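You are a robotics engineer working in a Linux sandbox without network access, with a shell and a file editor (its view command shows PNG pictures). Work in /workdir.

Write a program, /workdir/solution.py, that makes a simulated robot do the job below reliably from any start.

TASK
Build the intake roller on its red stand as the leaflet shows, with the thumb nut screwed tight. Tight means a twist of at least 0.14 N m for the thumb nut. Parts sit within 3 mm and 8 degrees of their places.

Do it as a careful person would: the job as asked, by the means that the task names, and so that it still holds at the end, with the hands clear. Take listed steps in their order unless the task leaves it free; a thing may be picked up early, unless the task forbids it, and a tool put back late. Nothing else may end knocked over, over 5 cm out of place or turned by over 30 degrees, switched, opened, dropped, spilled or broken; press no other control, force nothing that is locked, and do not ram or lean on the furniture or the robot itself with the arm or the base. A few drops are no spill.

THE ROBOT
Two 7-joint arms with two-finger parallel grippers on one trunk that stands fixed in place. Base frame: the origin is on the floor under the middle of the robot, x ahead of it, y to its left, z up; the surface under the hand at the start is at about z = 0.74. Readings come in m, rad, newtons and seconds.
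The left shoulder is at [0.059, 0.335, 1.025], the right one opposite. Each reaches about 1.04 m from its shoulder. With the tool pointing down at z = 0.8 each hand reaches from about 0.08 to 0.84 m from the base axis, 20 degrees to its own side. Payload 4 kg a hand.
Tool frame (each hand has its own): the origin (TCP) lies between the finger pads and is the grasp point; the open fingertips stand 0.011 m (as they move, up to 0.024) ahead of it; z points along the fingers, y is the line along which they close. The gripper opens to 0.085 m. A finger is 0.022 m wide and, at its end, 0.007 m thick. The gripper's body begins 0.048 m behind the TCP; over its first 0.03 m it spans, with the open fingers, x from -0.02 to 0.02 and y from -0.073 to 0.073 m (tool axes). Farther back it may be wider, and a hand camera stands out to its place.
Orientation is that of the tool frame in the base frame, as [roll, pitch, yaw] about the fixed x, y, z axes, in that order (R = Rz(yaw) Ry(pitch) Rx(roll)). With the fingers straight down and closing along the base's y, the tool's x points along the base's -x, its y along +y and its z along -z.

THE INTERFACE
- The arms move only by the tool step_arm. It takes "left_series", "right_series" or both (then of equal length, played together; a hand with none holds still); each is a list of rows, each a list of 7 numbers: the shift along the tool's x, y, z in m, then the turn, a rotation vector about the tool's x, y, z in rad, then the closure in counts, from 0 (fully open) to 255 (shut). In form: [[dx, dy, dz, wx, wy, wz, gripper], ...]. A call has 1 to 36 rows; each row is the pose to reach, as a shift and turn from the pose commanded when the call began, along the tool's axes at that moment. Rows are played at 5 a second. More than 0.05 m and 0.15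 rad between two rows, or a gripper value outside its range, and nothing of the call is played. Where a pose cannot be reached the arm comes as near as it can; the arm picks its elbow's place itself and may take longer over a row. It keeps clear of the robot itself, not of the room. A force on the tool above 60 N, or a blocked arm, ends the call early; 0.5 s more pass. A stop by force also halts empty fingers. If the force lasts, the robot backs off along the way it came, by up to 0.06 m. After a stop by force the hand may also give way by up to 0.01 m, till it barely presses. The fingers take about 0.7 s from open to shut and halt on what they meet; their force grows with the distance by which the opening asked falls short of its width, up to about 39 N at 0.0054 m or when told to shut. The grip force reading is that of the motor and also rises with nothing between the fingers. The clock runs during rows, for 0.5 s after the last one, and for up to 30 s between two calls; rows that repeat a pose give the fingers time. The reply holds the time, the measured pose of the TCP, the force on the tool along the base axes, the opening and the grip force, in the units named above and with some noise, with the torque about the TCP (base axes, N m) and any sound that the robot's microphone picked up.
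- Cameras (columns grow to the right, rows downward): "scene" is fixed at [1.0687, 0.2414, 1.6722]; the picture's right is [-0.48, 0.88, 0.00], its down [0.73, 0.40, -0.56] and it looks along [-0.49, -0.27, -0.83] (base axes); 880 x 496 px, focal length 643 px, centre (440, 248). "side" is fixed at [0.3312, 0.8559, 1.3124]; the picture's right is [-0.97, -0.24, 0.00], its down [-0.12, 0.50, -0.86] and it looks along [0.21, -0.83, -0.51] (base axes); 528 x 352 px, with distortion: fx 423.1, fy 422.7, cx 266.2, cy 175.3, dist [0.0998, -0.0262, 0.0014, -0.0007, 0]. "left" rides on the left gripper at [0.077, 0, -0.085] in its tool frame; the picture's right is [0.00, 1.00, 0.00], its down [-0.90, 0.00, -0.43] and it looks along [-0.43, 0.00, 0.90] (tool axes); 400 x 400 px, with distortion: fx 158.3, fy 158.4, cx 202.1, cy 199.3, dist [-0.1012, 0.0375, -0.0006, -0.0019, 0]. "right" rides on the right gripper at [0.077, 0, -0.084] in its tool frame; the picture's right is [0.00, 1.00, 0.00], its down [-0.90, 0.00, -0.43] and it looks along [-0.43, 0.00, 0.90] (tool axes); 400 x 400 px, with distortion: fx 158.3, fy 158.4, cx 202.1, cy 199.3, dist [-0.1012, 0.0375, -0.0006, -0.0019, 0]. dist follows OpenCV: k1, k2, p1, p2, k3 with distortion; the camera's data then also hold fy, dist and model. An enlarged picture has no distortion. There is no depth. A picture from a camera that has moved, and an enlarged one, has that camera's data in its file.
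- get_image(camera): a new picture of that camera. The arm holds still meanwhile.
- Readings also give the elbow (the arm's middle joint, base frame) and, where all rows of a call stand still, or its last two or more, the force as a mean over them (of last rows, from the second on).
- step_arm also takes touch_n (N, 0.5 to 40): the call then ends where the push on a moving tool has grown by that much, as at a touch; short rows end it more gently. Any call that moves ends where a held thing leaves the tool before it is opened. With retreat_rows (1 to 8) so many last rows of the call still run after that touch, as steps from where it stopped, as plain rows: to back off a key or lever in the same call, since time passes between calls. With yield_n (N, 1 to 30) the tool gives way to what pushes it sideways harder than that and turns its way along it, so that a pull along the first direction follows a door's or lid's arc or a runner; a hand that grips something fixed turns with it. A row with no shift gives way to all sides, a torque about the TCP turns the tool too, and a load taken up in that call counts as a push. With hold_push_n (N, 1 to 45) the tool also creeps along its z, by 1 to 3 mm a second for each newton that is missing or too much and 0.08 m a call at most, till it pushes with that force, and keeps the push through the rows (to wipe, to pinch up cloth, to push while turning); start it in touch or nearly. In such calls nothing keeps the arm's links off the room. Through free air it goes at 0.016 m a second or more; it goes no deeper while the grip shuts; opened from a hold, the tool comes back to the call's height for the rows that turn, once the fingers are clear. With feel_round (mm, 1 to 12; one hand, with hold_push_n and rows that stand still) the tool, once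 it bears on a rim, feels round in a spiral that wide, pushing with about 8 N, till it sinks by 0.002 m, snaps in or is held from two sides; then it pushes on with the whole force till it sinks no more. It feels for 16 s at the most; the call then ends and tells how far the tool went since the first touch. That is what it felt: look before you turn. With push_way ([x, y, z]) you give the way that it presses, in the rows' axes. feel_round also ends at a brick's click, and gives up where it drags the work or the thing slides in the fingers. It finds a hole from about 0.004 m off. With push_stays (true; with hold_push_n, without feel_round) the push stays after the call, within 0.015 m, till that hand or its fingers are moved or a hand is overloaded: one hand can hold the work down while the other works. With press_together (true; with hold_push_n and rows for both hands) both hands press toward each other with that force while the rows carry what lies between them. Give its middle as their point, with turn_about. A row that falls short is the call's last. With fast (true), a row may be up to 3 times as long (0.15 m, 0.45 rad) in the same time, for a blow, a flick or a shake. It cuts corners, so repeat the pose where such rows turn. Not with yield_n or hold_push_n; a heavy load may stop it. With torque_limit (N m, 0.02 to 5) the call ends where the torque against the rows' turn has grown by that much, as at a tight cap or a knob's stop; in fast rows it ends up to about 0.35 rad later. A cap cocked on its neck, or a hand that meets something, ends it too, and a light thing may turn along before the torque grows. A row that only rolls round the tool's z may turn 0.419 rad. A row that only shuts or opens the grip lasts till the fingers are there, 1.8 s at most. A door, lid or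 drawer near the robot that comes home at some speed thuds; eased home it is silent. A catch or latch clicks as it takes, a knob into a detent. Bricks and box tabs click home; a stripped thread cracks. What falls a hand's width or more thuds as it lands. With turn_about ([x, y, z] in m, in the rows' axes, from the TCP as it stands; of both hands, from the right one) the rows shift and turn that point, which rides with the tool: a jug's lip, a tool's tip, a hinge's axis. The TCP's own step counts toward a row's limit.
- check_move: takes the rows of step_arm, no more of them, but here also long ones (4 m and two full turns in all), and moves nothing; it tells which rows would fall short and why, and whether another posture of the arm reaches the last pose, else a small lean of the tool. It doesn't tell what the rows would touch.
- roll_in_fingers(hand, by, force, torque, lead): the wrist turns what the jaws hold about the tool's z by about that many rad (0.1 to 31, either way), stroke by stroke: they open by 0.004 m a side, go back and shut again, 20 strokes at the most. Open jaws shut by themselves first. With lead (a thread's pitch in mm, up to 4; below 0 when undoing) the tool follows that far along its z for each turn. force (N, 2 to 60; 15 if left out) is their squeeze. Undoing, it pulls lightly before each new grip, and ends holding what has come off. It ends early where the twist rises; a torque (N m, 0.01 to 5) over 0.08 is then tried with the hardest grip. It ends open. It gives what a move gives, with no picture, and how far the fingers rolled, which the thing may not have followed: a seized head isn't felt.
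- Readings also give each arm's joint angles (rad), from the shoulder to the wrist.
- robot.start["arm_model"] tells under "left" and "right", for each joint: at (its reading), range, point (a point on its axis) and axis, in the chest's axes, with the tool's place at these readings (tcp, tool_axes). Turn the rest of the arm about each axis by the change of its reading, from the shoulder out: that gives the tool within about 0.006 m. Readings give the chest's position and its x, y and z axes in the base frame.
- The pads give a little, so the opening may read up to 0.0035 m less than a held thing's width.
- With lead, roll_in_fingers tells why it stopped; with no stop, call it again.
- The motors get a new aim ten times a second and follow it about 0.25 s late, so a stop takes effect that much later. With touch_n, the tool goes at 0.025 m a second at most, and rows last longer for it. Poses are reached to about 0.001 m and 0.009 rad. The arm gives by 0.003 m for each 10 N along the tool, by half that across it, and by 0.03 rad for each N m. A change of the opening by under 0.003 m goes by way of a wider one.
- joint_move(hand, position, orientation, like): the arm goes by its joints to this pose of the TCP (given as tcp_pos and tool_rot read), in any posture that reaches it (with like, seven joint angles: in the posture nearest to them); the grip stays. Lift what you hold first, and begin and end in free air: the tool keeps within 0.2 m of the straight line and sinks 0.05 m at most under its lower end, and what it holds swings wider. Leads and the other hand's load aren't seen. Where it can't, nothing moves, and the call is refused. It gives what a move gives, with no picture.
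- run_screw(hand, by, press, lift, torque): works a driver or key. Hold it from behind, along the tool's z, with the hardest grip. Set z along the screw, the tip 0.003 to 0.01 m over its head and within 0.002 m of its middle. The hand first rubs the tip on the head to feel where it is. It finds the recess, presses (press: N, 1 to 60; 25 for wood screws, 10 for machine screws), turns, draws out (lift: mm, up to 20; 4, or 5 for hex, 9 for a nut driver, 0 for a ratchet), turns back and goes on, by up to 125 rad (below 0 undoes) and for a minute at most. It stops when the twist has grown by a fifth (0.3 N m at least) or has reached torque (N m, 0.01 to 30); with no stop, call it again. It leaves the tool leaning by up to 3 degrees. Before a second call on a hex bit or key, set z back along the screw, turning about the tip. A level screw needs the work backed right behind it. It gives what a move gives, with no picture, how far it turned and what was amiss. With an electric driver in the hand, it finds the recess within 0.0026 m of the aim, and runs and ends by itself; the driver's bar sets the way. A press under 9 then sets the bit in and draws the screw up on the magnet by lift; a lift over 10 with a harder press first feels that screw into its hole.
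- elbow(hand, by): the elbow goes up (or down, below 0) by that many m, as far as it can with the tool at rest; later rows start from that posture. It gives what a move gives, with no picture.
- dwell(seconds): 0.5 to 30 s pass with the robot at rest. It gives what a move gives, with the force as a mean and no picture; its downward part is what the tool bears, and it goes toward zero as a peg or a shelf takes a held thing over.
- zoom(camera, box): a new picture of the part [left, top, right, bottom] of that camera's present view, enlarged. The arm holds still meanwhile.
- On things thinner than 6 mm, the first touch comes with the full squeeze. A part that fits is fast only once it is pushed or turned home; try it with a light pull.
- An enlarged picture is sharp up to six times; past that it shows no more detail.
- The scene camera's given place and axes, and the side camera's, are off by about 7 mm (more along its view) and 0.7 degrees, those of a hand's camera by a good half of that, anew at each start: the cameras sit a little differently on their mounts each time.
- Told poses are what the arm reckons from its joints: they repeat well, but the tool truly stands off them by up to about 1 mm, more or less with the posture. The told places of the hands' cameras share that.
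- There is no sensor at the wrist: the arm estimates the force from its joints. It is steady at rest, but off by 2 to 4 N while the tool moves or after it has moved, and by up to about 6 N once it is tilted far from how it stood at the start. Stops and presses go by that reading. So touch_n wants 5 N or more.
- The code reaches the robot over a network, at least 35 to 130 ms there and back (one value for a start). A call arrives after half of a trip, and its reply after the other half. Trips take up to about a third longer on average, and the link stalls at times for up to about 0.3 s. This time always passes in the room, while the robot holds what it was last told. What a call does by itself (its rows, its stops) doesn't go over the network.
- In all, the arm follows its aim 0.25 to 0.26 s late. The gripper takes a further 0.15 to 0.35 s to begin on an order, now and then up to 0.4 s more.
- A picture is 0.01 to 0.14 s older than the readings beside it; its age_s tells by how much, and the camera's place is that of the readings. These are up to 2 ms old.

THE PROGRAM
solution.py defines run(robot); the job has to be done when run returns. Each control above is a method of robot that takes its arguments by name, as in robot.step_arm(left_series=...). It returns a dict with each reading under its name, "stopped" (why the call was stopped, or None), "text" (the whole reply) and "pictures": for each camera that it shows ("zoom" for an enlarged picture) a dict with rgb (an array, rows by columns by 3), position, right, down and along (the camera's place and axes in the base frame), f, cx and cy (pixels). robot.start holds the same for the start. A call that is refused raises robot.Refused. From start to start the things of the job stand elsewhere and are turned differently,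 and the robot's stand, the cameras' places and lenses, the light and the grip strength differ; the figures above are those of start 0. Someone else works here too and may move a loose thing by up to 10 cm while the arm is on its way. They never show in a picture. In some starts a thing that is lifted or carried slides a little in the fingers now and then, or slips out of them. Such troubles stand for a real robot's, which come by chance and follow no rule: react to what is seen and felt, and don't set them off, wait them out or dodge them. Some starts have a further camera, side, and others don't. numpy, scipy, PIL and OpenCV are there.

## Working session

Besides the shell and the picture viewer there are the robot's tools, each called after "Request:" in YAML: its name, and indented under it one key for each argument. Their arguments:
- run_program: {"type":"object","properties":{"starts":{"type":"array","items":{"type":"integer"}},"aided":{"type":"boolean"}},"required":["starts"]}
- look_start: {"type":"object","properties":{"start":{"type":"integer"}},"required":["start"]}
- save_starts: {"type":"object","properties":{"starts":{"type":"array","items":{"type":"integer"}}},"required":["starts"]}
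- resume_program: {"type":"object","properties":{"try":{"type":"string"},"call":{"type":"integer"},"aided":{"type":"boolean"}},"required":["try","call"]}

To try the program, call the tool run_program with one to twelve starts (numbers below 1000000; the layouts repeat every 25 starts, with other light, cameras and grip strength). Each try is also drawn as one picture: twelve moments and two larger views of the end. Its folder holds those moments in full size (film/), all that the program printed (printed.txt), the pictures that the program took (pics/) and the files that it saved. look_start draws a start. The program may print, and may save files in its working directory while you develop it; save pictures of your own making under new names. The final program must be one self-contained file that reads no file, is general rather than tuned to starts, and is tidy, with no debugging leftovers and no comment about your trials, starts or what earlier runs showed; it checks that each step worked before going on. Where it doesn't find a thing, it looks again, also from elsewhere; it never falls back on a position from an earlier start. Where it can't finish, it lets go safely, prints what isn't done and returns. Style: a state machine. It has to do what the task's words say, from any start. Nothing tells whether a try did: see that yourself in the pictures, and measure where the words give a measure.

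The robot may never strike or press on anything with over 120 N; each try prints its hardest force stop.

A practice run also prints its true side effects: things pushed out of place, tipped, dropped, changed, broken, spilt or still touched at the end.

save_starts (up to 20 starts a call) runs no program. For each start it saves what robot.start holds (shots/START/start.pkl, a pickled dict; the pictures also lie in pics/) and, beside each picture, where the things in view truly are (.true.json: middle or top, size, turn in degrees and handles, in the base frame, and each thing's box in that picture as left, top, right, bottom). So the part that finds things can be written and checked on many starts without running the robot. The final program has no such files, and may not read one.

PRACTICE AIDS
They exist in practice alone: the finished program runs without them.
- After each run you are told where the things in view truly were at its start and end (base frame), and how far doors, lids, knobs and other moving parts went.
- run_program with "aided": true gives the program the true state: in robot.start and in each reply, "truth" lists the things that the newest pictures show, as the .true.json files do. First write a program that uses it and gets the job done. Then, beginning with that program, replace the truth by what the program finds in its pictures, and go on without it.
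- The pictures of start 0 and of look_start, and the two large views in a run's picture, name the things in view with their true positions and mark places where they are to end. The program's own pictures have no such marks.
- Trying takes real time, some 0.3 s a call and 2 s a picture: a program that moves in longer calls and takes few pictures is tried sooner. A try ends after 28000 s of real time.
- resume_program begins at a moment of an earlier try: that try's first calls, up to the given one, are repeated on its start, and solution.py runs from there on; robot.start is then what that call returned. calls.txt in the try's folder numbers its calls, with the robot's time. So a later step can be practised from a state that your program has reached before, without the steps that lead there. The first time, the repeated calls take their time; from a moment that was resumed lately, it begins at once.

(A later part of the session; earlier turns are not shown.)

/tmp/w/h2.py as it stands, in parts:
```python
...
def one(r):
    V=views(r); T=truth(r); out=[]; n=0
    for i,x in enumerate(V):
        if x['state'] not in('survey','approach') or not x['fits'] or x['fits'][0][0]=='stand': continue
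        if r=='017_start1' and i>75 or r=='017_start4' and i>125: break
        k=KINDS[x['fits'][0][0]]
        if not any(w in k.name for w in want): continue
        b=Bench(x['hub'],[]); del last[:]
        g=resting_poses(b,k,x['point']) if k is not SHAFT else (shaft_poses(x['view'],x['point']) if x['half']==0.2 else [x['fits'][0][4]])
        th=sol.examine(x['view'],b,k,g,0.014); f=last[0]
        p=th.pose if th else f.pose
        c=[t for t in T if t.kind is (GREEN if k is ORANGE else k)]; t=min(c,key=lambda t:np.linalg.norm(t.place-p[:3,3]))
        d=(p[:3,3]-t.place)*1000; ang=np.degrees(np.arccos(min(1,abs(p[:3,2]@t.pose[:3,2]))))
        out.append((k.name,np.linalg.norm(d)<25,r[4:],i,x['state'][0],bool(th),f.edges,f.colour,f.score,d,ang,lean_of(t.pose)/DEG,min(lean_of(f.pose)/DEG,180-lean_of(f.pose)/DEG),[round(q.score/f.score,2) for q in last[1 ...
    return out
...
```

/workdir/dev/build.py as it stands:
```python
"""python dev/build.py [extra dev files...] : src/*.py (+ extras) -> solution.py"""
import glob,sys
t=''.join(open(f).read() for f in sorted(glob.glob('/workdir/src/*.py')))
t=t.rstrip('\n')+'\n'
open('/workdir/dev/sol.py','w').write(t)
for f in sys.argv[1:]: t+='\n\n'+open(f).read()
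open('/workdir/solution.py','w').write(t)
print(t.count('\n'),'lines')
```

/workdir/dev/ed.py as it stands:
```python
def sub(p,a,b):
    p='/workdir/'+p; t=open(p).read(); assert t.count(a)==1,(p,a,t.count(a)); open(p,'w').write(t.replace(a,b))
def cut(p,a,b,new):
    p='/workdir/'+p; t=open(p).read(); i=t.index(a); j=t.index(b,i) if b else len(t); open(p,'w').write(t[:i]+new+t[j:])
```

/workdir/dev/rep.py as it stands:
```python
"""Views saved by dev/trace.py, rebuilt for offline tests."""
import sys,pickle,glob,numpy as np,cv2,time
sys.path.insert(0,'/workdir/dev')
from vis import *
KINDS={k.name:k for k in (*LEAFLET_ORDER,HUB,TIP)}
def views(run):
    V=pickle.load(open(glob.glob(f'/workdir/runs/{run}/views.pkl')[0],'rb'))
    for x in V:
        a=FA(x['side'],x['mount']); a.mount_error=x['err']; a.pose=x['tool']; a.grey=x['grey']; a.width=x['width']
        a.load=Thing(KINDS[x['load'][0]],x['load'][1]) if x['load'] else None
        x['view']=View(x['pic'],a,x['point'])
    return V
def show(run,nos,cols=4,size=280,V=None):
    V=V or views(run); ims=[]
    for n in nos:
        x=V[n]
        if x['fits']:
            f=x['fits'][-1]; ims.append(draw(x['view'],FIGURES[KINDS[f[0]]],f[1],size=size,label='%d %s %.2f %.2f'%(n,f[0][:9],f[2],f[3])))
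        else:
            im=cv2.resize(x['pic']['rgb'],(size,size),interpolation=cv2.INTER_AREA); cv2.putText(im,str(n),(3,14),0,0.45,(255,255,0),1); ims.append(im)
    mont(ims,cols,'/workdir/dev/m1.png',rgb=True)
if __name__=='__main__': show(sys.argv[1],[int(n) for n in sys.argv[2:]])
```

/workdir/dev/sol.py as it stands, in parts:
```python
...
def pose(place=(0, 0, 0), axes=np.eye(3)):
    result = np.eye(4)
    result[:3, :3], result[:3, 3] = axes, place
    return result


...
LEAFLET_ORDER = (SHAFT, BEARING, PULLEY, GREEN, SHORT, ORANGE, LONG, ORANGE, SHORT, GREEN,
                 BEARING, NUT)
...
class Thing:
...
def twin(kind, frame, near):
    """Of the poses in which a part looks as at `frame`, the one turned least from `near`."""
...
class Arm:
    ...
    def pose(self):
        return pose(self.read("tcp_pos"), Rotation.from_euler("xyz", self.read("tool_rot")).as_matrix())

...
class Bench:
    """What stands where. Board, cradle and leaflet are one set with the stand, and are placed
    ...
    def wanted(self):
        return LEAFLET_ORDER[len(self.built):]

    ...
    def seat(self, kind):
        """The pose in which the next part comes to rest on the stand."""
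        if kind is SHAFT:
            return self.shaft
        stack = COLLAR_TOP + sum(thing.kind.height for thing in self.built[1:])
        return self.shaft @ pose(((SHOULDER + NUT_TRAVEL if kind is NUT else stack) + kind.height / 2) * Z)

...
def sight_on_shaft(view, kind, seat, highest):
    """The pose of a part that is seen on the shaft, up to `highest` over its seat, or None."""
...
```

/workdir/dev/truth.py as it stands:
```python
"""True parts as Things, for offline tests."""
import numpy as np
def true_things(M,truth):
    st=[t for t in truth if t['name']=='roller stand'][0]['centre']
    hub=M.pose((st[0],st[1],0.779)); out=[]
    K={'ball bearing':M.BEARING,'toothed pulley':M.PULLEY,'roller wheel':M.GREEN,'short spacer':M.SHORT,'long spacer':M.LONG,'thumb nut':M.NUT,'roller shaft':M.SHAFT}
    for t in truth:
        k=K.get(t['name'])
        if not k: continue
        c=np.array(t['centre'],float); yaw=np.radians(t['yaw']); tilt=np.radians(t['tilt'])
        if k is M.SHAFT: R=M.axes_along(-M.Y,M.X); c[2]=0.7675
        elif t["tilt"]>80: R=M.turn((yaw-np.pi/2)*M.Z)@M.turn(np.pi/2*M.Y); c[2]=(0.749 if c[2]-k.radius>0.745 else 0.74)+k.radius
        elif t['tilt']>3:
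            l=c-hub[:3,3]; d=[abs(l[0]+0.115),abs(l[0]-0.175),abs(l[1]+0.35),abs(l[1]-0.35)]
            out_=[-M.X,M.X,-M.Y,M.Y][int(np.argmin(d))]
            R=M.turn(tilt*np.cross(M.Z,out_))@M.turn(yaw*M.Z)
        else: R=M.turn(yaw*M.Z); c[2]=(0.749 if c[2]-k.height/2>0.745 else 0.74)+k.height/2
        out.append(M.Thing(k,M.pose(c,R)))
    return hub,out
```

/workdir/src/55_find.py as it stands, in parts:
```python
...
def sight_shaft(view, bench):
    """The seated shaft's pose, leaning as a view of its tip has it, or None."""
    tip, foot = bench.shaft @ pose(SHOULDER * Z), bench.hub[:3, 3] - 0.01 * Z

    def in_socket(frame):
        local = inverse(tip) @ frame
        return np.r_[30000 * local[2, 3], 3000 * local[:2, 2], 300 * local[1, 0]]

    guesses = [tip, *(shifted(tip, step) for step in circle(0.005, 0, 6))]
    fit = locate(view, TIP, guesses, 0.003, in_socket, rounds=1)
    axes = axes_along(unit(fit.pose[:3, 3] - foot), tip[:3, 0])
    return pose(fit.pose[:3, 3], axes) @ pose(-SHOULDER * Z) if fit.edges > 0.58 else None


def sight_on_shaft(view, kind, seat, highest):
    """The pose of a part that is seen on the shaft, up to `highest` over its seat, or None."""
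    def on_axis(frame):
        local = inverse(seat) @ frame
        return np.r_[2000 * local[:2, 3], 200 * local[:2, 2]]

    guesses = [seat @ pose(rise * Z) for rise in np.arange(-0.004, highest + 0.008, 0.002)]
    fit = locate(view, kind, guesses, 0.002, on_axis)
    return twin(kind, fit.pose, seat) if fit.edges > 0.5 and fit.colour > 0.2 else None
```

```bash
cd /workdir; R="019_start0 019_start1 019_start4 019_start9 019_start17 019_start20"; python /tmp/w/h4.py tip $R; python /tmp/w/h4.py seat $R
```

```text
start0 60l 0.73[0.5 0.2] | 65r 0.73[0.7 0.8] | 71l 0.69[ 0.4 -0.1] | 77l 0.73[ 0.5 -0.3] | 83l 0.71[ 0.6 -0.2] | 88r 0.75[0.6 0.5] | 95r 0.73[0.8 0.6] | 121r 0.66[-0.1  0.6] | 140r 0.65[-0.1  0.8] | 180r 0.61[-0.1  0.6] | 198r 0.64[-0.3  0.5] | 227r 0.67[-0.2  0.6]
start1 49r 0.79[-0.   0.4] | 54r 0.79[-0.1  0.5] | 59l 0.75[-0.3 -0.7] | 66l 0.77[-0.  -0.7] | 72l 0.75[-0. -1.] | 78l 0.75[-0.  -0.9] | 83r 0.78[0.1 0.7] | 89r 0.79[0.3 0.7] | 94r 0.77[0.3 0.4] | 112l 0.79[-0.1 -1.1] | 117r 0.79[0.5 0.1]
start4 58l 0.78[0.1 0.2] | 63r 0.73[0.1 0.1] | 68l 0.77[ 0.3 -0.1] | 74l 0.80[0.3 0.3] | 79l 0.77[0.3 0.3] | 84l 0.79[0.3 0.2] | 90r 0.74[ 0.2 -0.4] | 96l 0.77[0.4 0. ] | 102r 0.73[-0.  -0.5] | 107r 0.77[ 0.  -0.3] | 112r 0.76[ 0.5 -0.2]
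start9 53l 0.79[-0.   0.6] | 58r 0.70[-0.3  0.9] | 63r 0.69[-0.2  1. ] | 68l 0.79[0.1 0.7] | 73l 0.77[0.2 0.7] | 81l 0.79[0.3 0.6] | 86r 0.71[-0.3  0.6] | 91r 0.73[-0.3  1.1] | 96l 0.77[0.5 0.8] | 105l 0.78[0.3 0.7] | 110r 0.72[-0.3  0.7]
start17 55l 0.80[ 0.3 -0. ] | 60r 0.74[ 0. -0.] | 66l 0.78[ 0.3 -0.1] | 72r 0.77[0.2 0. ] | 79r 0.76[0.3 0.1] | 85r 0.76[0.1 0.1] | 90l 0.76[ 0.3 -0.2] | 97l 0.77[0.3 0.2] | 105r 0.75[ 0.4 -0.3] | 111r 0.71[ 0.7 -0. ] | 133r 0.86[0.4 0.1] | 138r 0.75[0.5 0.2]
start20 57l 0.77[0.5 0. ] | 62r 0.71[ 0.8 -0.8] | 69l 0.76[0.5 0.3] | 75l 0.79[ 0.2 -0.1] | 81l 0.76[0.3 0.1] | 88l 0.76[0.1 0.2] | 93r 0.69[ 0.5 -0.7] | 118r 0.72[ 0.5 -0.6] | 123r 0.71[ 0.4 -0.5] | 160l 0.80[0.4 0.2] | 165r 0.74[ 0.4 -0.5]
start0 sha 0.63/0.97 -0.5 | bal 0.66/0.77 -0.2 | too 0.65/0.83 1.1 | gre 0.65/0.88 -0.8 | sho 0.65/0.75 2.3 | ora 0.65/0.88 -0.8 | lon 0.63/0.71 1.1 | ora 0.66/0.88 -0.6
start1 sha 0.61/0.89 1.0 | bal 0.65/0.75 0.1 | too 0.66/0.83 0.7 | gre 0.65/0.88 -0.9 | sho 0.69/0.71 2.5 | ora 0.67/0.88 -0.8 | lon 0.62/0.73 0.2 | ora 0.66/0.88 -0.6 | sho 0.67/0.71 1.2 | gre 0.75/1.00 -1.2 | bal 0.77/0.90 -0.6 | thu 0.84/1.00 0.4 | thu 0.73/1.00 -1.1
start4 sha 0.66/0.92 -0.3 | bal 0.70/0.75 0.0 | too 0.67/0.83 0.8 | gre 0.65/0.88 -0.4 | sho 0.70/0.73 2.4 | ora 0.70/0.88 -0.2 | lon 0.68/0.71 1.5 | ora 0.65/0.88 -1.2 | sho 0.71/0.67 1.8 | gre 0.72/1.00 -1.6 | bal 0.79/0.92 -0.7 | thu 0.80/1.00 -0.0 | thu 0.79/1.00 -0.3
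start9 sha 0.65/0.97 -1.3 | bal 0.64/0.75 -1.0 | too 0.65/0.83 1.4 | gre 0.64/0.88 -0.9 | sho 0.66/0.67 1.4 | ora 0.66/0.84 -1.3 | lon 0.62/0.67 0.7 | ora 0.65/0.88 -1.5 | sho 0.63/0.71 1.9 | gre 0.73/1.00 -2.0 | bal 0.80/0.92 -1.0 | thu 0.80/1.00 0.4 | thu 0.77/0.93 -0.0
start17 sha 0.69/0.98 -0.5 | bal 0.64/0.75 0.3 | too 0.65/0.82 1.4 | gre 0.64/0.88 -0.3 | sho 0.67/0.75 1.9 | ora 0.67/0.91 -0.4 | lon 0.65/0.71 0.6 | ora 0.67/0.88 -0.6 | sho 0.70/0.74 0.9 | gre 0.72/1.00 -1.2 | bal 0.79/1.00 0.1 | thu 0.83/1.00 0.1 | thu 0.71/1.00 -0.8
start20 sha 0.68/0.96 -0.6 | bal 0.69/0.77 -0.0 | too 0.64/0.83 0.4 | gre 0.66/0.88 -0.7 | sho 0.67/0.71 2.0 | ora 0.67/0.88 -1.0 | lon 0.65/0.71 0.5 | ora 0.64/0.88 -2.3 | sho 0.62/0.71 1.0 | gre 0.72/1.00 -2.5 | bal 0.78/0.94 -0.7 | thu 0.78/1.00 -0.7 | thu 0.76/1.00 -0.4
```

```bash
cd /workdir; sed -i "s/g=resting_poses(b,k,x\['point'\]) if k is not SHAFT/g=[] if k is not SHAFT/; s/th=sol.examine(x\['view'\],b,k,g,0.014); f=last\[0\]/th=sol.examine(x['view'],b,k,x['point'],0.014,g)\n        if not last: continue\n        f=last[-2] if th else last[-1]; k=th.kind if th else k/; s/for q in last\[1:\]/for q in last[-1:]/" /tmp/w/h2.py; time python /tmp/w/h2.py spacer,bearing 019_start0 019_start20 019_start17 019_start1
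```

```text
== ball bearing 29 min e 0.70 c 0.97 s 75.0 err approach [1.1 2.2] false 106 0.41/0.97/9.1 0.38/0.27/8.4 0.42/1.00/8.1 0.40/0.95/7.6 0.42/0.95/6.8
   start0 158 a True e 0.71 c 1.00 s 82.5 [-1.4 -1.4  0.1] ang 0 true 0 free 3 [np.float64(0.99)]
   start0 166 s True e 0.83 c 1.00 s 112.6 [-2.3 -2.   0.1] ang 0 true 0 free 1 [np.float64(0.96)]
   start0 219 a True e 0.70 c 1.00 s 76.7 [-1.5 -1.6  0.1] ang 0 true 0 free 1 [np.float64(0.95)]
   start0 221 a True e 0.71 c 1.00 s 77.2 [-1.6 -1.6  0.1] ang 0 true 0 free 1 [np.float64(0.91)]
   start20 157 a True e 0.79 c 1.00 s 99.9 [-1.8 -0.3  0. ] ang 0 true 0 free 7 [np.float64(1.0)]
== long spacer 8 min e 0.75 c 0.74 s 39.8 err approach [1.  1.3] false 19 0.78/0.00/36.6 0.70/0.00/34.5 0.73/0.00/34.2 0.70/0.00/32.7 0.73/0.00/32.2
== short spacer 27 min e 0.80 c 0.69 s 45.7 err approach [0.9 3.6] false 15 0.67/0.00/10.8 0.57/0.00/8.0 0.54/0.00/6.8 0.38/0.00/6.0 0.42/0.94/4.5
   start0 137 a True e 0.81 c 1.00 s 48.4 [0.9 1.6 0.1] ang 0 true 0 free 0 [np.float64(0.98)]
   start0 177 a True e 0.81 c 1.00 s 48.4 [1.6 1.7 0.1] ang 0 true 0 free 0 [np.float64(0.99)]
   start0 195 a True e 0.81 c 1.00 s 48.7 [1.4 2.2 0.1] ang 0 true 0 free 0 [np.float64(0.99)]
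   start0 224 a True e 0.81 c 1.00 s 47.9 [2.2 2.8 0.1] ang 0 true 0 free 0 [np.float64(0.97)]
real	2m30.651s
user	3m52.634s
sys	0m3.175s
```

```bash
cd /workdir; cat > /tmp/w/h5.py <<'E'
import sys; sys.path.insert(0,'/workdir/dev')
from rep import *
import sol
_l=sol.locate; last=[]
def L(*a,**k): f=_l(*a,**k); last.append(f); return f
sol.locate=L
for r in sys.argv[1:]:
    V=views(r); o=[]
    for i,x in enumerate(V):
        if x['state']=='release' and x['fits'] and x['built']<11:
            b=Bench(x['hub'],[]); b.built=[Thing(k,None) for k in LEAFLET_ORDER[:x['built']+1]]
            k=b.wanted[0]; seat=b.seat(k)
            s=sol.sight_on_shaft(x['view'],k,seat,0.002); f=last[-1]
            o.append('%s %.2f/%.2f %.1f%s'%(k.name[:3],f.edges,f.colour,(f.pose-seat)[2,3]*1000,'' if s is None else '!!'))
    print(r[4:],' | '.join(o))
E
python /tmp/w/h5.py 019_start1 019_start4 019_start9 019_start20
```

```text
start1 bal 0.35/0.02 -5.6 | too 0.35/0.00 -14.0 | gre 0.20/0.00 -3.9 | sho 0.42/0.00 -10.9 | ora 0.34/0.00 -11.4 | lon 0.38/0.00 0.6 | ora 0.25/0.12 6.7 | sho 0.42/0.00 -11.4 | gre 0.36/0.00 -12.4 | bal 0.36/0.00 7.7 | thu 0.55/0.00 -16.1
start4 bal 0.33/0.12 -7.2 | too 0.35/0.00 -15.2 | gre 0.22/0.00 -8.3 | sho 0.42/0.00 -0.8 | ora 0.40/0.00 -16.8 | lon 0.40/0.00 -0.5 | ora 0.37/0.26 -14.7 | sho 0.44/0.00 -12.3 | gre 0.39/0.00 -10.8 | bal 0.38/0.00 6.4 | thu 0.51/0.00 -15.8
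start9 bal 0.33/0.06 -7.9 | too 0.33/0.00 -17.5 | gre 0.22/0.00 -2.4 | sho 0.39/0.00 0.7 | ora 0.31/0.00 -18.4 | lon 0.35/0.00 -2.8 | ora 0.19/0.08 4.4 | sho 0.39/0.00 -0.2 | gre 0.33/0.00 -12.2 | bal 0.39/0.00 6.4 | thu 0.54/0.00 -19.1
start20 bal 0.37/0.00 -9.6 | too 0.38/0.00 -14.5 | gre 0.18/0.00 -6.9 | sho 0.45/0.00 -11.7 | ora 0.37/0.00 -16.8 | lon 0.42/0.00 -1.8 | ora 0.34/0.29 -16.0 | sho 0.41/0.00 -13.9 | gre 0.31/0.00 -13.9 | bal 0.36/0.00 5.7 | thu 0.56/0.00 -16.3
```

```bash
cd /workdir; python - <<'E'
import sys; sys.path.insert(0,'dev')
from ed import *
sub('src/55_find.py','if fit.edges > 0.58 else None','if fit.edges > 0.54 else None')
sub('src/55_find.py','''    return twin(kind, fit.pose, seat) if fit.edges > 0.5 and fit.colour > 0.2 else None''','''    found = fit.edges + 0.2 * fit.colour > 0.6 and fit.pose[2, 3] > seat[2, 3] - 0.008
    return twin(kind, fit.pose, seat) if found else None''')
E
python dev/build.py dev/trace.py
```

```text
1760 lines
```

Request:
run_program:
  starts: [1000,1002,1005,1006,1007,1010,1011,1012,1013,1014,1016,1023]

```text
start 1000: the program ran to its end; ended at 857 s after 419 calls; force stops 0; side effects: none; picture: runs/020_start1000/film.png
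truly, at the start (base frame, m): roller shaft middle [0.74, 0.02, 0.767], turned 0.0 degrees; ball bearing middle [0.654, 0.401, 0.744], turned 137.0 degrees; toothed pulley middle [0.755, -0.385, 0.749], turned 62.0 degrees; roller wheel middle [0.657, 0.291, 0.759], turned 102.0 degrees; short spacer middle [0.455, 0.11, 0.746], turned 84.0 degrees; roller wheel middle [0.573, -0.398, 0.75], turned 103.0 degrees; long spacer middle [0.704, -0.121, 0.764], turned -20.0 degrees; roller wheel middle [0.721, 0.196, 0.759], turned 88.0 degrees; short spacer middle [0.7, -0.028, 0.755], turned 135.0 degrees; roller wheel middle [0.487, -0.347, 0.755], turned -165.0 degrees; ball bearing middle [0.62, 0.128, 0.753], turned -2.0 degrees; thumb nut middle [0.456, 0.02, 0.75], turned -103.0 degrees; roller stand middle [0.605, 0.02, 0.764], turned -90.0 degrees; roller board middle [0.635, 0.02, 0.753], turned -90.0 degrees
truly, at the end (base frame, m): roller shaft middle [0.605, 0.02, 0.867], turned -34.0 degrees; ball bearing middle [0.605, 0.02, 0.794], turned 86.0 degrees; toothed pulley middle [0.605, 0.02, 0.807], turned 86.0 degrees; roller wheel middle [0.605, 0.02, 0.826], turned 86.0 degrees; short spacer middle [0.606, 0.02, 0.842], turned 95.0 degrees; roller wheel middle [0.605, 0.02, 0.909], turned 86.0 degrees; long spacer middle [0.605, 0.021, 0.884], turned -9.0 degrees; roller wheel middle [0.605, 0.02, 0.859], turned 86.0 degrees; short spacer middle [0.605, 0.02, 0.925], turned -171.0 degrees; roller wheel middle [0.605, 0.02, 0.941], turned -154.0 degrees; ball bearing middle [0.605, 0.02, 0.956], turned 26.0 degrees; thumb nut middle [0.605, 0.02, 0.973], turned -63.0 degrees
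The roller is built and the thumb nut is tight.

start 1002: the program ran to its end; ended at 857 s after 415 calls; force stops 0; side effects: none; picture: runs/020_start1002/film.png
truly, at the start (base frame, m): roller shaft middle [0.74, 0.07, 0.767], turned 0.0 degrees; ball bearing middle [0.787, 0.335, 0.751], turned -25.0 degrees; toothed pulley middle [0.524, -0.355, 0.749], turned -4.0 degrees; roller wheel middle [0.634, 0.476, 0.75], turned 4.0 degrees; short spacer middle [0.419, 0.039, 0.746], turned -80.0 degrees; roller wheel middle [0.658, -0.285, 0.758], turned -129.0 degrees; long spacer middle [0.473, 0.028, 0.755], turned -140.0 degrees; roller wheel middle [0.637, 0.39, 0.759], turned 2.0 degrees; short spacer middle [0.772, 0.232, 0.755], turned -11.0 degrees; roller wheel middle [0.662, -0.037, 0.759], turned 160.0 degrees; ball bearing middle [0.574, 0.177, 0.753], turned -11.0 degrees; thumb nut middle [0.72, -0.191, 0.759], turned -16.0 degrees; roller stand middle [0.605, 0.07, 0.764], turned -90.0 degrees; roller board middle [0.635, 0.07, 0.753], turned -90.0 degrees
truly, at the end (base frame, m): roller shaft middle [0.605, 0.07, 0.867], turned -35.0 degrees; ball bearing middle [0.605, 0.071, 0.956], turned -95.0 degrees; toothed pulley middle [0.605, 0.07, 0.807], turned 25.0 degrees; roller wheel middle [0.605, 0.07, 0.826], turned -35.0 degrees; short spacer middle [0.605, 0.071, 0.842], turned -59.0 degrees; roller wheel middle [0.605, 0.071, 0.909], turned -155.0 degrees; long spacer middle [0.605, 0.07, 0.884], turned 170.0 degrees; roller wheel middle [0.605, 0.07, 0.859], turned -35.0 degrees; short spacer middle [0.605, 0.071, 0.925], turned -46.0 degrees; roller wheel middle [0.605, 0.071, 0.941], turned 145.0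 degrees; ball bearing middle [0.605, 0.07, 0.794], turned -35.0 degrees; thumb nut middle [0.605, 0.07, 0.973], turned -5.0 degrees; roller stand middle [0.605, 0.07, 0.764], turned -91.0 degrees
The roller is built and the thumb nut is tight.

start 1005: the program ran to its end; ended at 875 s after 430 calls; force stops 0; side effects: none; picture: runs/020_start1005/film.png
truly, at the start (base frame, m): roller shaft middle [0.74, -0.08, 0.767], turned 0.0 degrees; ball bearing middle [0.748, 0.127, 0.753], turned -41.0 degrees; toothed pulley middle [0.648, 0.021, 0.758], turned 14.0 degrees; roller wheel middle [0.684, 0.099, 0.759], turned -81.0 degrees; short spacer middle [0.772, -0.352, 0.755], turned 49.0 degrees; roller wheel middle [0.69, -0.343, 0.759], turned -31.0 degrees; long spacer middle [0.519, 0.008, 0.764], turned -62.0 degrees; roller wheel middle [0.666, 0.302, 0.75], turned 144.0 degrees; short spacer middle [0.643, 0.153, 0.755], turned -83.0 degrees; roller wheel middle [0.485, -0.457, 0.75], turned 77.0 degrees; ball bearing middle [0.571, -0.467, 0.744], turned 175.0 degrees; thumb nut middle [0.6, -0.393, 0.759], turned -164.0 degrees; roller stand middle [0.605, -0.08, 0.764], turned -90.0 degrees; roller board middle [0.635, -0.08, 0.753], turned -90.0 degrees
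truly, at the end (base frame, m): roller shaft middle [0.605, -0.08, 0.867], turned 147.0 degrees; ball bearing middle [0.605, -0.08, 0.956], turned -32.0 degrees; toothed pulley middle [0.605, -0.08, 0.807], turned 27.0 degrees; roller wheel middle [0.605, -0.08, 0.941], turned -92.0 degrees; short spacer middle [0.605, -0.08, 0.842], turned 77.0 degrees; roller wheel middle [0.605, -0.08, 0.859], turned -32.0 degrees; long spacer middle [0.605, -0.08, 0.884], turned -58.0 degrees; roller wheel middle [0.605, -0.08, 0.909], turned 147.0 degrees; short spacer middle [0.605, -0.08, 0.925], turned -102.0 degrees; roller wheel middle [0.605, -0.08, 0.826], turned 87.0 degrees; ball bearing middle [0.605, -0.08, 0.794], turned -153.0 degrees; thumb nut middle [0.605, -0.08, 0.973], turned -153.0 degrees; roller stand middle [0.605, -0.08, 0.764], turned -90.0 degrees; roller board middle [0.635, -0.08, 0.753], turned -90.0 degrees
The roller is built and the thumb nut is tight.

start 1006: the program ran to its end; ended at 1410 s after 963 calls; force stops 0; side effects: none; picture: runs/020_start1006/film.png
truly, at the start (base frame, m): roller shaft middle [0.74, -0.13, 0.767], turned 0.0 degrees; ball bearing middle [0.693, -0.076, 0.753], turned -5.0 degrees; toothed pulley middle [0.656, -0.319, 0.758], turned -108.0 degrees; roller wheel middle [0.56, 0.1, 0.759], turned -44.0 degrees; short spacer middle [0.696, -0.128, 0.755], turned -151.0 degrees; roller wheel middle [0.568, -0.564, 0.75], turned -180.0 degrees; long spacer middle [0.649, 0.277, 0.755], turned -58.0 degrees; roller wheel middle [0.707, 0.135, 0.759], turned -96.0 degrees; short spacer middle [0.51, -0.169, 0.755], turned -106.0 degrees; roller wheel middle [0.658, -0.478, 0.759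], turned 140.0 degrees; ball bearing middle [0.64, 0.057, 0.753], turned -157.0 degrees; thumb nut middle [0.745, -0.348, 0.759], turned -106.0 degrees; roller stand middle [0.605, -0.13, 0.764], turned -90.0 degrees; roller board middle [0.635, -0.13, 0.753], turned -90.0 degrees
truly, at the end (base frame, m): roller shaft middle [0.605, -0.13, 0.867], turned 150.0 degrees; ball bearing middle [0.693, -0.076, 0.753], turned -4.0 degrees; toothed pulley middle [0.605, -0.13, 0.807], turned -92.0 degrees; roller wheel middle [0.605, -0.13, 0.942], turned -30.0 degrees; short spacer middle [0.605, -0.13, 0.925], turned -165.0 degrees; roller wheel middle [0.605, -0.13, 0.859], turned -150.0 degrees; long spacer middle [0.605, -0.13, 0.884], turned -73.0 degrees; roller wheel middle [0.605, -0.13, 0.909], turned -90.0 degrees; short spacer middle [0.605, -0.13, 0.843], turned -134.0 degrees; roller wheel middle [0.605, -0.13, 0.826], turned 150.0 degrees; ball bearing middle [0.605, -0.13, 0.794], turned -150.0 degrees; thumb nut middle [0.745, -0.348, 0.759], turned -106.0 degrees; roller stand middle [0.605, -0.13, 0.764], turned -90.0 degrees; roller board middle [0.635, -0.13, 0.753], turned -90.0 degrees
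CARRY: the toothed pulley has left the fingers
GRIP: the left hand has no free way
APPROACH: the right hand has no free way
APPROACH: the right hand has no free way
APPROACH: the right hand has no free way
APPROACH: the right hand has no free way
APPROACH: the right hand has no free way
APPROACH: the right hand has no free way
CARRY: the left hand has no free way
Not done: fit the ball bearing, fit the thumb nut, screw the thumb nut tight.

start 1007: the program ran to its end; ended at 926 s after 697 calls; force stops 0; side effects: none; picture: runs/020_start1007/film.png
truly, at the start (base frame, m): roller shaft middle [0.74, -0.08, 0.767], turned 0.0 degrees; ball bearing middle [0.756, 0.066, 0.753], turned 88.0 degrees; toothed pulley middle [0.739, -0.419, 0.758], turned -151.0 degrees; roller wheel middle [0.472, 0.013, 0.755], turned 14.0 degrees; short spacer middle [0.649, -0.26, 0.755], turned 141.0 degrees; roller wheel middle [0.59, -0.508, 0.75], turned -121.0 degrees; long spacer middle [0.519, -0.063, 0.764], turned 23.0 degrees; roller wheel middle [0.727, 0.274, 0.758], turned 160.0 degrees; short spacer middle [0.762, 0.132, 0.755], turned -37.0 degrees; roller wheel middle [0.776, -0.338, 0.759], turned 120.0 degrees; ball bearing middle [0.6, 0.012, 0.753], turned 75.0 degrees; thumb nut middle [0.456, -0.058, 0.75], turned 147.0 degrees; roller stand middle [0.605, -0.08, 0.764], turned -90.0 degrees; roller board middle [0.635, -0.08, 0.753], turned -90.0 degrees
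truly, at the end (base frame, m): roller shaft middle [0.74, -0.08, 0.767], turned 0.0 degrees; ball bearing middle [0.756, 0.066, 0.753], turned 88.0 degrees; toothed pulley middle [0.739, -0.419, 0.758], turned -151.0 degrees; roller wheel middle [0.472, 0.013, 0.755], turned 14.0 degrees; short spacer middle [0.649, -0.26, 0.755], turned 141.0 degrees; roller wheel middle [0.59, -0.508, 0.75], turned -121.0 degrees; long spacer middle [0.519, -0.063, 0.764], turned 23.0 degrees; roller wheel middle [0.727, 0.274, 0.758], turned 160.0 degrees; short spacer middle [0.762, 0.132, 0.755], turned -37.0 degrees; roller wheel middle [0.776, -0.338, 0.759], turned 120.0 degrees; ball bearing middle [0.6, 0.012, 0.753], turned 75.0 degrees; thumb nut middle [0.456, -0.058, 0.75], turned 147.0 degrees; roller stand middle [0.605, -0.08, 0.764], turned -90.0 degrees; roller board middle [0.635, -0.08, 0.753], turned -90.0 degrees
Not done: fit the shaft, fit the ball bearing, fit the toothed pulley, fit the green wheel, fit the short spacer, fit the orange wheel, fit the long spacer, fit the orange wheel, fit the short spacer, fit the green wheel, fit the ball bearing, fit the thumb nut, screw the thumb nut tight.

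start 1010: the program ran to its end; ended at 1098 s after 621 calls; force stops 0; side effects: none; picture: runs/020_start1010/film.png
truly, at the start (base frame, m): roller shaft middle [0.74, 0.02, 0.767], turned 0.0 degrees; ball bearing middle [0.739, 0.281, 0.753], turned 156.0 degrees; toothed pulley middle [0.584, -0.303, 0.758], turned 158.0 degrees; roller wheel middle [0.56, 0.25, 0.759], turned -44.0 degrees; short spacer middle [0.617, 0.16, 0.755], turned -171.0 degrees; roller wheel middle [0.672, -0.303, 0.759], turned -44.0 degrees; long spacer middle [0.673, 0.222, 0.764], turned 129.0 degrees; roller wheel middle [0.743, 0.345, 0.759], turned -96.0 degrees; short spacer middle [0.662, -0.115, 0.755], turned 172.0 degrees; roller wheel middle [0.752, -0.229, 0.759], turned 84.0 degrees; ball bearing middle [0.506, 0.099, 0.753], turned -124.0 degrees; thumb nut middle [0.533, -0.375, 0.75], turned -14.0 degrees; roller stand middle [0.605, 0.02, 0.764], turned -90.0 degrees; roller board middle [0.635, 0.02, 0.753], turned -90.0 degrees
truly, at the end (base frame, m): roller shaft middle [0.605, 0.02, 0.867], turned -34.0 degrees; ball bearing middle [0.605, 0.02, 0.956], turned 86.0 degrees; toothed pulley middle [0.605, 0.02, 0.807], turned 147.0 degrees; roller wheel middle [0.605, 0.02, 0.826], turned -33.0 degrees; short spacer middle [0.605, 0.02, 0.842], turned 168.0 degrees; roller wheel middle [0.605, 0.02, 0.859], turned -33.0 degrees; long spacer middle [0.605, 0.02, 0.884], turned 109.0 degrees; roller wheel middle [0.605, 0.02, 0.909], turned -154.0 degrees; short spacer middle [0.605, 0.02, 0.925], turned -177.0 degrees; roller wheel middle [0.605, 0.02, 0.941], turned 86.0 degrees; ball bearing middle [0.605, 0.02, 0.794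], turned -93.0 degrees; thumb nut middle [0.605, 0.02, 0.973], turned -19.0 degrees
CARRY: the left hand was stopped on its way
CARRY: the left hand was stopped on its way
GRIP: the ball bearing was not gripped
The roller is built and the thumb nut is tight.

start 1011: the program ran to its end; ended at 741 s after 566 calls; force stops 0; side effects: none; picture: runs/020_start1011/film.png
truly, at the start (base frame, m): roller shaft middle [0.74, 0.07, 0.767], turned 0.0 degrees; ball bearing middle [0.682, 0.181, 0.753], turned -58.0 degrees; toothed pulley middle [0.698, -0.126, 0.758], turned 42.0 degrees; roller wheel middle [0.69, 0.319, 0.759], turned -116.0 degrees; short spacer middle [0.694, 0.0, 0.755], turned -80.0 degrees; roller wheel middle [0.655, -0.22, 0.759], turned 2.0 degrees; long spacer middle [0.555, 0.181, 0.764], turned -153.0 degrees; roller wheel middle [0.638, 0.412, 0.759], turned -101.0 degrees; short spacer middle [0.762, 0.218, 0.755], turned 34.0 degrees; roller wheel middle [0.522, -0.323, 0.75], turned 120.0 degrees; ball bearing middle [0.649, -0.041, 0.753], turned -26.0 degrees; thumb nut middle [0.718, -0.246, 0.759], turned -59.0 degrees; roller stand middle [0.605, 0.07, 0.764], turned -90.0 degrees; roller board middle [0.635, 0.07, 0.753], turned -90.0 degrees
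truly, at the end (base frame, m): roller shaft middle [0.74, 0.07, 0.767], turned 0.0 degrees; ball bearing middle [0.682, 0.181, 0.753], turned -58.0 degrees; toothed pulley middle [0.698, -0.126, 0.758], turned 42.0 degrees; roller wheel middle [0.69, 0.319, 0.759], turned -116.0 degrees; short spacer middle [0.694, 0.0, 0.755], turned -80.0 degrees; roller wheel middle [0.655, -0.22, 0.759], turned 2.0 degrees; long spacer middle [0.555, 0.181, 0.764], turned -153.0 degrees; roller wheel middle [0.638, 0.412, 0.759], turned -101.0 degrees; short spacer middle [0.762, 0.218, 0.755], turned 34.0 degrees; roller wheel middle [0.522, -0.323, 0.75], turned 120.0 degrees; ball bearing middle [0.649, -0.041, 0.753], turned -26.0 degrees; thumb nut middle [0.718, -0.246, 0.759], turned -59.0 degrees; roller stand middle [0.605, 0.07, 0.764], turned -90.0 degrees
Not done: fit the shaft, fit the ball bearing, fit the toothed pulley, fit the green wheel, fit the short spacer, fit the orange wheel, fit the long spacer, fit the orange wheel, fit the short spacer, fit the green wheel, fit the ball bearing, fit the thumb nut, screw the thumb nut tight.

start 1012: the program ran to its end; ended at 1103 s after 790 calls; force stops 0; side effects: none; picture: runs/020_start1012/film.png
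truly, at the start (base frame, m): roller shaft middle [0.74, -0.08, 0.767], turned 0.0 degrees; ball bearing middle [0.675, 0.116, 0.753], turned 35.0 degrees; toothed pulley middle [0.758, -0.315, 0.758], turned 92.0 degrees; roller wheel middle [0.56, 0.15, 0.759], turned -44.0 degrees; short spacer middle [0.406, -0.09, 0.746], turned 8.0 degrees; roller wheel middle [0.61, -0.499, 0.75], turned -127.0 degrees; long spacer middle [0.643, 0.197, 0.764], turned 8.0 degrees; roller wheel middle [0.745, 0.237, 0.759], turned -46.0 degrees; short spacer middle [0.648, 0.289, 0.75], turned -180.0 degrees; roller wheel middle [0.706, -0.402, 0.759], turned 4.0 degrees; ball bearing middle [0.472, -0.079, 0.744], turned -9.0 degrees; thumb nut middle [0.701, -0.295, 0.759], turned -3.0 degrees; roller stand middle [0.605, -0.08, 0.764], turned -90.0 degrees; roller board middle [0.635, -0.08, 0.753], turned -90.0 degrees
truly, at the end (base frame, m): roller shaft middle [0.605, -0.08, 0.867], turned 150.0 degrees; ball bearing middle [0.605, -0.08, 0.794], turned 30.0 degrees; toothed pulley middle [0.605, -0.08, 0.807], turned 91.0 degrees; roller wheel middle [0.56, 0.15, 0.759], turned -44.0 degrees; short spacer middle [0.605, -0.08, 0.843], turned -19.0 degrees; roller wheel middle [0.615, -0.47, 0.75], turned -125.0 degrees; long spacer middle [0.605, -0.08, 0.884], turned -8.0 degrees; roller wheel middle [0.605, -0.08, 0.859], turned -90.0 degrees; short spacer middle [0.648, 0.289, 0.75], turned -180.0 degrees; roller wheel middle [0.605, -0.08, 0.826], turned 30.0 degrees; ball bearing middle [0.472, -0.079, 0.744], turned -9.0 degrees; thumb nut middle [0.701, -0.295, 0.759], turned -3.0 degrees; roller stand middle [0.605, -0.08, 0.764], turned -90.0 degrees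; roller board middle [0.635, -0.08, 0.753], turned -90.0 degrees
CARRY: the right hand was stopped on its way
GRIP: the orange wheel was not gripped
GRIP: the orange wheel was not gripped
GRIP: the orange wheel was not gripped
GRIP: the orange wheel was not gripped
GRIP: the orange wheel was not gripped
GRIP: the orange wheel was not gripped
GRIP: the orange wheel was not gripped
GRIP: the orange wheel was not gripped
GRIP: the orange wheel was not gripped
Not done: fit the orange wheel, fit the short spacer, fit the green wheel, fit the ball bearing, fit the thumb nut, screw the thumb nut tight.

start 1013: the program ran to its end; ended at 834 s after 410 calls; force stops 0; side effects: none; picture: runs/020_start1013/film.png
truly, at the start (base frame, m): roller shaft middle [0.74, 0.02, 0.767], turned 0.0 degrees; ball bearing middle [0.541, 0.12, 0.753], turned -24.0 degrees; toothed pulley middle [0.659, -0.183, 0.758], turned 9.0 degrees; roller wheel middle [0.705, 0.432, 0.75], turned -126.0 degrees; short spacer middle [0.671, -0.273, 0.755], turned -108.0 degrees; roller wheel middle [0.731, -0.286, 0.759], turned 146.0 degrees; long spacer middle [0.69, -0.108, 0.764], turned 71.0 degrees; roller wheel middle [0.737, 0.309, 0.759], turned 13.0 degrees; short spacer middle [0.62, 0.265, 0.755], turned 82.0 degrees; roller wheel middle [0.753, -0.159, 0.759], turned 171.0 degrees; ball bearing middle [0.619, -0.299, 0.753], turned -12.0 degrees; thumb nut middle [0.531, -0.318, 0.759], turned -81.0 degrees; roller stand middle [0.605, 0.02, 0.764], turned -90.0 degrees; roller board middle [0.635, 0.02, 0.753], turned -90.0 degrees
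truly, at the end (base frame, m): roller shaft middle [0.605, 0.02, 0.867], turned -34.0 degrees; ball bearing middle [0.605, 0.02, 0.794], turned -34.0 degrees; toothed pulley middle [0.605, 0.02, 0.807], turned 26.0 degrees; roller wheel middle [0.605, 0.02, 0.826], turned -154.0 degrees; short spacer middle [0.606, 0.02, 0.925], turned -94.0 degrees; roller wheel middle [0.605, 0.02, 0.909], turned 146.0 degrees; long spacer middle [0.606, 0.02, 0.884], turned 82.0 degrees; roller wheel middle [0.605, 0.02, 0.859], turned -34.0 degrees; short spacer middle [0.605, 0.02, 0.842], turned 63.0 degrees; roller wheel middle [0.605, 0.02, 0.941], turned -154.0 degrees; ball bearing middle [0.605, 0.02, 0.956], turned -34.0 degrees; thumb nut middle [0.605, 0.02, 0.973], turned -92.0 degrees
The roller is built and the thumb nut is tight.

start 1014: the program ran to its end; ended at 1157 s after 663 calls; force stops 0; side effects: none; picture: runs/020_start1014/film.png
truly, at the start (base frame, m): roller shaft middle [0.74, -0.03, 0.767], turned 0.0 degrees; ball bearing middle [0.503, -0.072, 0.753], turned -27.0 degrees; toothed pulley middle [0.484, -0.436, 0.749], turned 58.0 degrees; roller wheel middle [0.497, 0.02, 0.759], turned -137.0 degrees; short spacer middle [0.747, -0.233, 0.755], turned 177.0 degrees; roller wheel middle [0.6, -0.435, 0.75], turned -32.0 degrees; long spacer middle [0.808, 0.266, 0.751], turned 97.0 degrees; roller wheel middle [0.643, 0.302, 0.759], turned -65.0 degrees; short spacer middle [0.686, 0.067, 0.755], turned -157.0 degrees; roller wheel middle [0.737, -0.41, 0.75], turned -67.0 degrees; ball bearing middle [0.74, -0.289, 0.753], turned -141.0 degrees; thumb nut middle [0.595, -0.347, 0.759], turned 66.0 degrees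; roller stand middle [0.605, -0.03, 0.764], turned -90.0 degrees; roller board middle [0.635, -0.03, 0.753], turned -90.0 degrees
truly, at the end (base frame, m): roller shaft middle [0.605, -0.03, 0.867], turned -34.0 degrees; ball bearing middle [0.605, -0.03, 0.794], turned -34.0 degrees; toothed pulley middle [0.605, -0.03, 0.807], turned 86.0 degrees; roller wheel middle [0.605, -0.03, 0.826], turned -94.0 degrees; short spacer middle [0.605, -0.03, 0.842], turned -157.0 degrees; roller wheel middle [0.605, -0.03, 0.909], turned 26.0 degrees; long spacer middle [0.605, -0.03, 0.884], turned -168.0 degrees; roller wheel middle [0.605, -0.03, 0.859], turned -94.0 degrees; short spacer middle [0.605, -0.03, 0.925], turned -177.0 degrees; roller wheel middle [0.605, -0.03, 0.941], turned -34.0 degrees; ball bearing middle [0.605, -0.03, 0.956], turned -94.0 degrees; thumb nut middle [0.605, -0.03, 0.973], turned 77.0 degrees
CARRY: the right hand was stopped on its way
GRIP: the green wheel was not gripped
CHOOSE: the long spacer cannot be gripped where it lies
GRIP: the orange wheel was not gripped
The roller is built and the thumb nut is tight.

start 1016: the program ran to its end; ended at 1211 s after 656 calls; force stops 0; side effects: none; picture: runs/020_start1016/film.png
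truly, at the start (base frame, m): roller shaft middle [0.74, -0.03, 0.767], turned 0.0 degrees; ball bearing middle [0.647, 0.309, 0.753], turned 70.0 degrees; toothed pulley middle [0.661, -0.257, 0.758], turned 151.0 degrees; roller wheel middle [0.648, 0.117, 0.759], turned 92.0 degrees; short spacer middle [0.728, -0.334, 0.755], turned 63.0 degrees; roller wheel middle [0.47, -0.07, 0.755], turned -112.0 degrees; long spacer middle [0.625, 0.187, 0.764], turned -56.0 degrees; roller wheel middle [0.69, 0.244, 0.759], turned 13.0 degrees; short spacer middle [0.571, 0.056, 0.755], turned 7.0 degrees; roller wheel middle [0.623, -0.398, 0.755], turned 138.0 degrees; ball bearing middle [0.784, -0.301, 0.752], turned -91.0 degrees; thumb nut middle [0.698, -0.123, 0.759], turned -16.0 degrees; roller stand middle [0.605, -0.03, 0.764], turned -90.0 degrees; roller board middle [0.635, -0.03, 0.753], turned -90.0 degrees
truly, at the end (base frame, m): roller shaft middle [0.605, -0.03, 0.867], turned -34.0 degrees; ball bearing middle [0.605, -0.03, 0.794], turned 26.0 degrees; toothed pulley middle [0.605, -0.03, 0.807], turned 146.0 degrees; roller wheel middle [0.605, -0.03, 0.826], turned 85.0 degrees; short spacer middle [0.605, -0.03, 0.842], turned 93.0 degrees; roller wheel middle [0.605, -0.03, 0.909], turned -154.0 degrees; long spacer middle [0.605, -0.03, 0.884], turned -78.0 degrees; roller wheel middle [0.605, -0.03, 0.859], turned -35.0 degrees; short spacer middle [0.605, -0.03, 0.925], turned 3.0 degrees; roller wheel middle [0.605, -0.03, 0.941], turned 146.0 degrees; ball bearing middle [0.605, -0.03, 0.956], turned -34.0 degrees; thumb nut middle [0.605, -0.03, 0.973], turned -13.0 degrees
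The roller is built and the thumb nut is tight.

start 1023: the program ran to its end; ended at 855 s after 644 calls; force stops 0; side effects: none; picture: runs/020_start1023/film.png
truly, at the start (base frame, m): roller shaft middle [0.74, -0.13, 0.767], turned 0.0 degrees; ball bearing middle [0.669, -0.272, 0.753], turned -108.0 degrees; toothed pulley middle [0.536, -0.509, 0.749], turned -111.0 degrees; roller wheel middle [0.771, 0.175, 0.759], turned -56.0 degrees; short spacer middle [0.504, -0.118, 0.755], turned 161.0 degrees; roller wheel middle [0.64, -0.521, 0.75], turned -110.0 degrees; long spacer middle [0.699, -0.062, 0.764], turned -153.0 degrees; roller wheel middle [0.67, 0.25, 0.75], turned -46.0 degrees; short spacer middle [0.471, -0.021, 0.746], turned -43.0 degrees; roller wheel middle [0.725, -0.442, 0.759], turned -176.0 degrees; ball bearing middle [0.762, 0.029, 0.753], turned -88.0 degrees; thumb nut middle [0.738, -0.345, 0.759], turned 65.0 degrees; roller stand middle [0.605, -0.13, 0.764], turned -90.0 degrees; roller board middle [0.635, -0.13, 0.753], turned -90.0 degrees
truly, at the end (base frame, m): roller shaft middle [0.605, -0.13, 0.867], turned 150.0 degrees; ball bearing middle [0.669, -0.272, 0.753], turned -108.0 degrees; toothed pulley middle [0.536, -0.509, 0.749], turned -111.0 degrees; roller wheel middle [0.771, 0.175, 0.759], turned -56.0 degrees; short spacer middle [0.504, -0.118, 0.755], turned 161.0 degrees; roller wheel middle [0.64, -0.521, 0.75], turned -110.0 degrees; long spacer middle [0.699, -0.062, 0.764], turned -153.0 degrees; roller wheel middle [0.67, 0.25, 0.75], turned -46.0 degrees; short spacer middle [0.471, -0.021, 0.746], turned -43.0 degrees; roller wheel middle [0.725, -0.442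, 0.759], turned -176.0 degrees; ball bearing middle [0.762, 0.029, 0.753], turned -88.0 degrees; thumb nut middle [0.738, -0.345, 0.759], turned 65.0 degrees; roller stand middle [0.605, -0.13, 0.764], turned -90.0 degrees; roller board middle [0.635, -0.13, 0.753], turned -90.0 degrees
RELEASE: the shaft is not on the stand
SURVEY: no shaft is in sight
SURVEY: no shaft is in sight
SURVEY: no shaft is in sight
SURVEY: no shaft is in sight
SURVEY: no shaft is in sight
SURVEY: no shaft is in sight
SURVEY: no shaft is in sight
Not done: fit the shaft, fit the ball bearing, fit the toothed pulley, fit the green wheel, fit the short spacer, fit the orange wheel, fit the long spacer, fit the orange wheel, fit the short spacer, fit the green wheel, fit the ball bearing, fit the thumb nut, screw the thumb nut tight.
```

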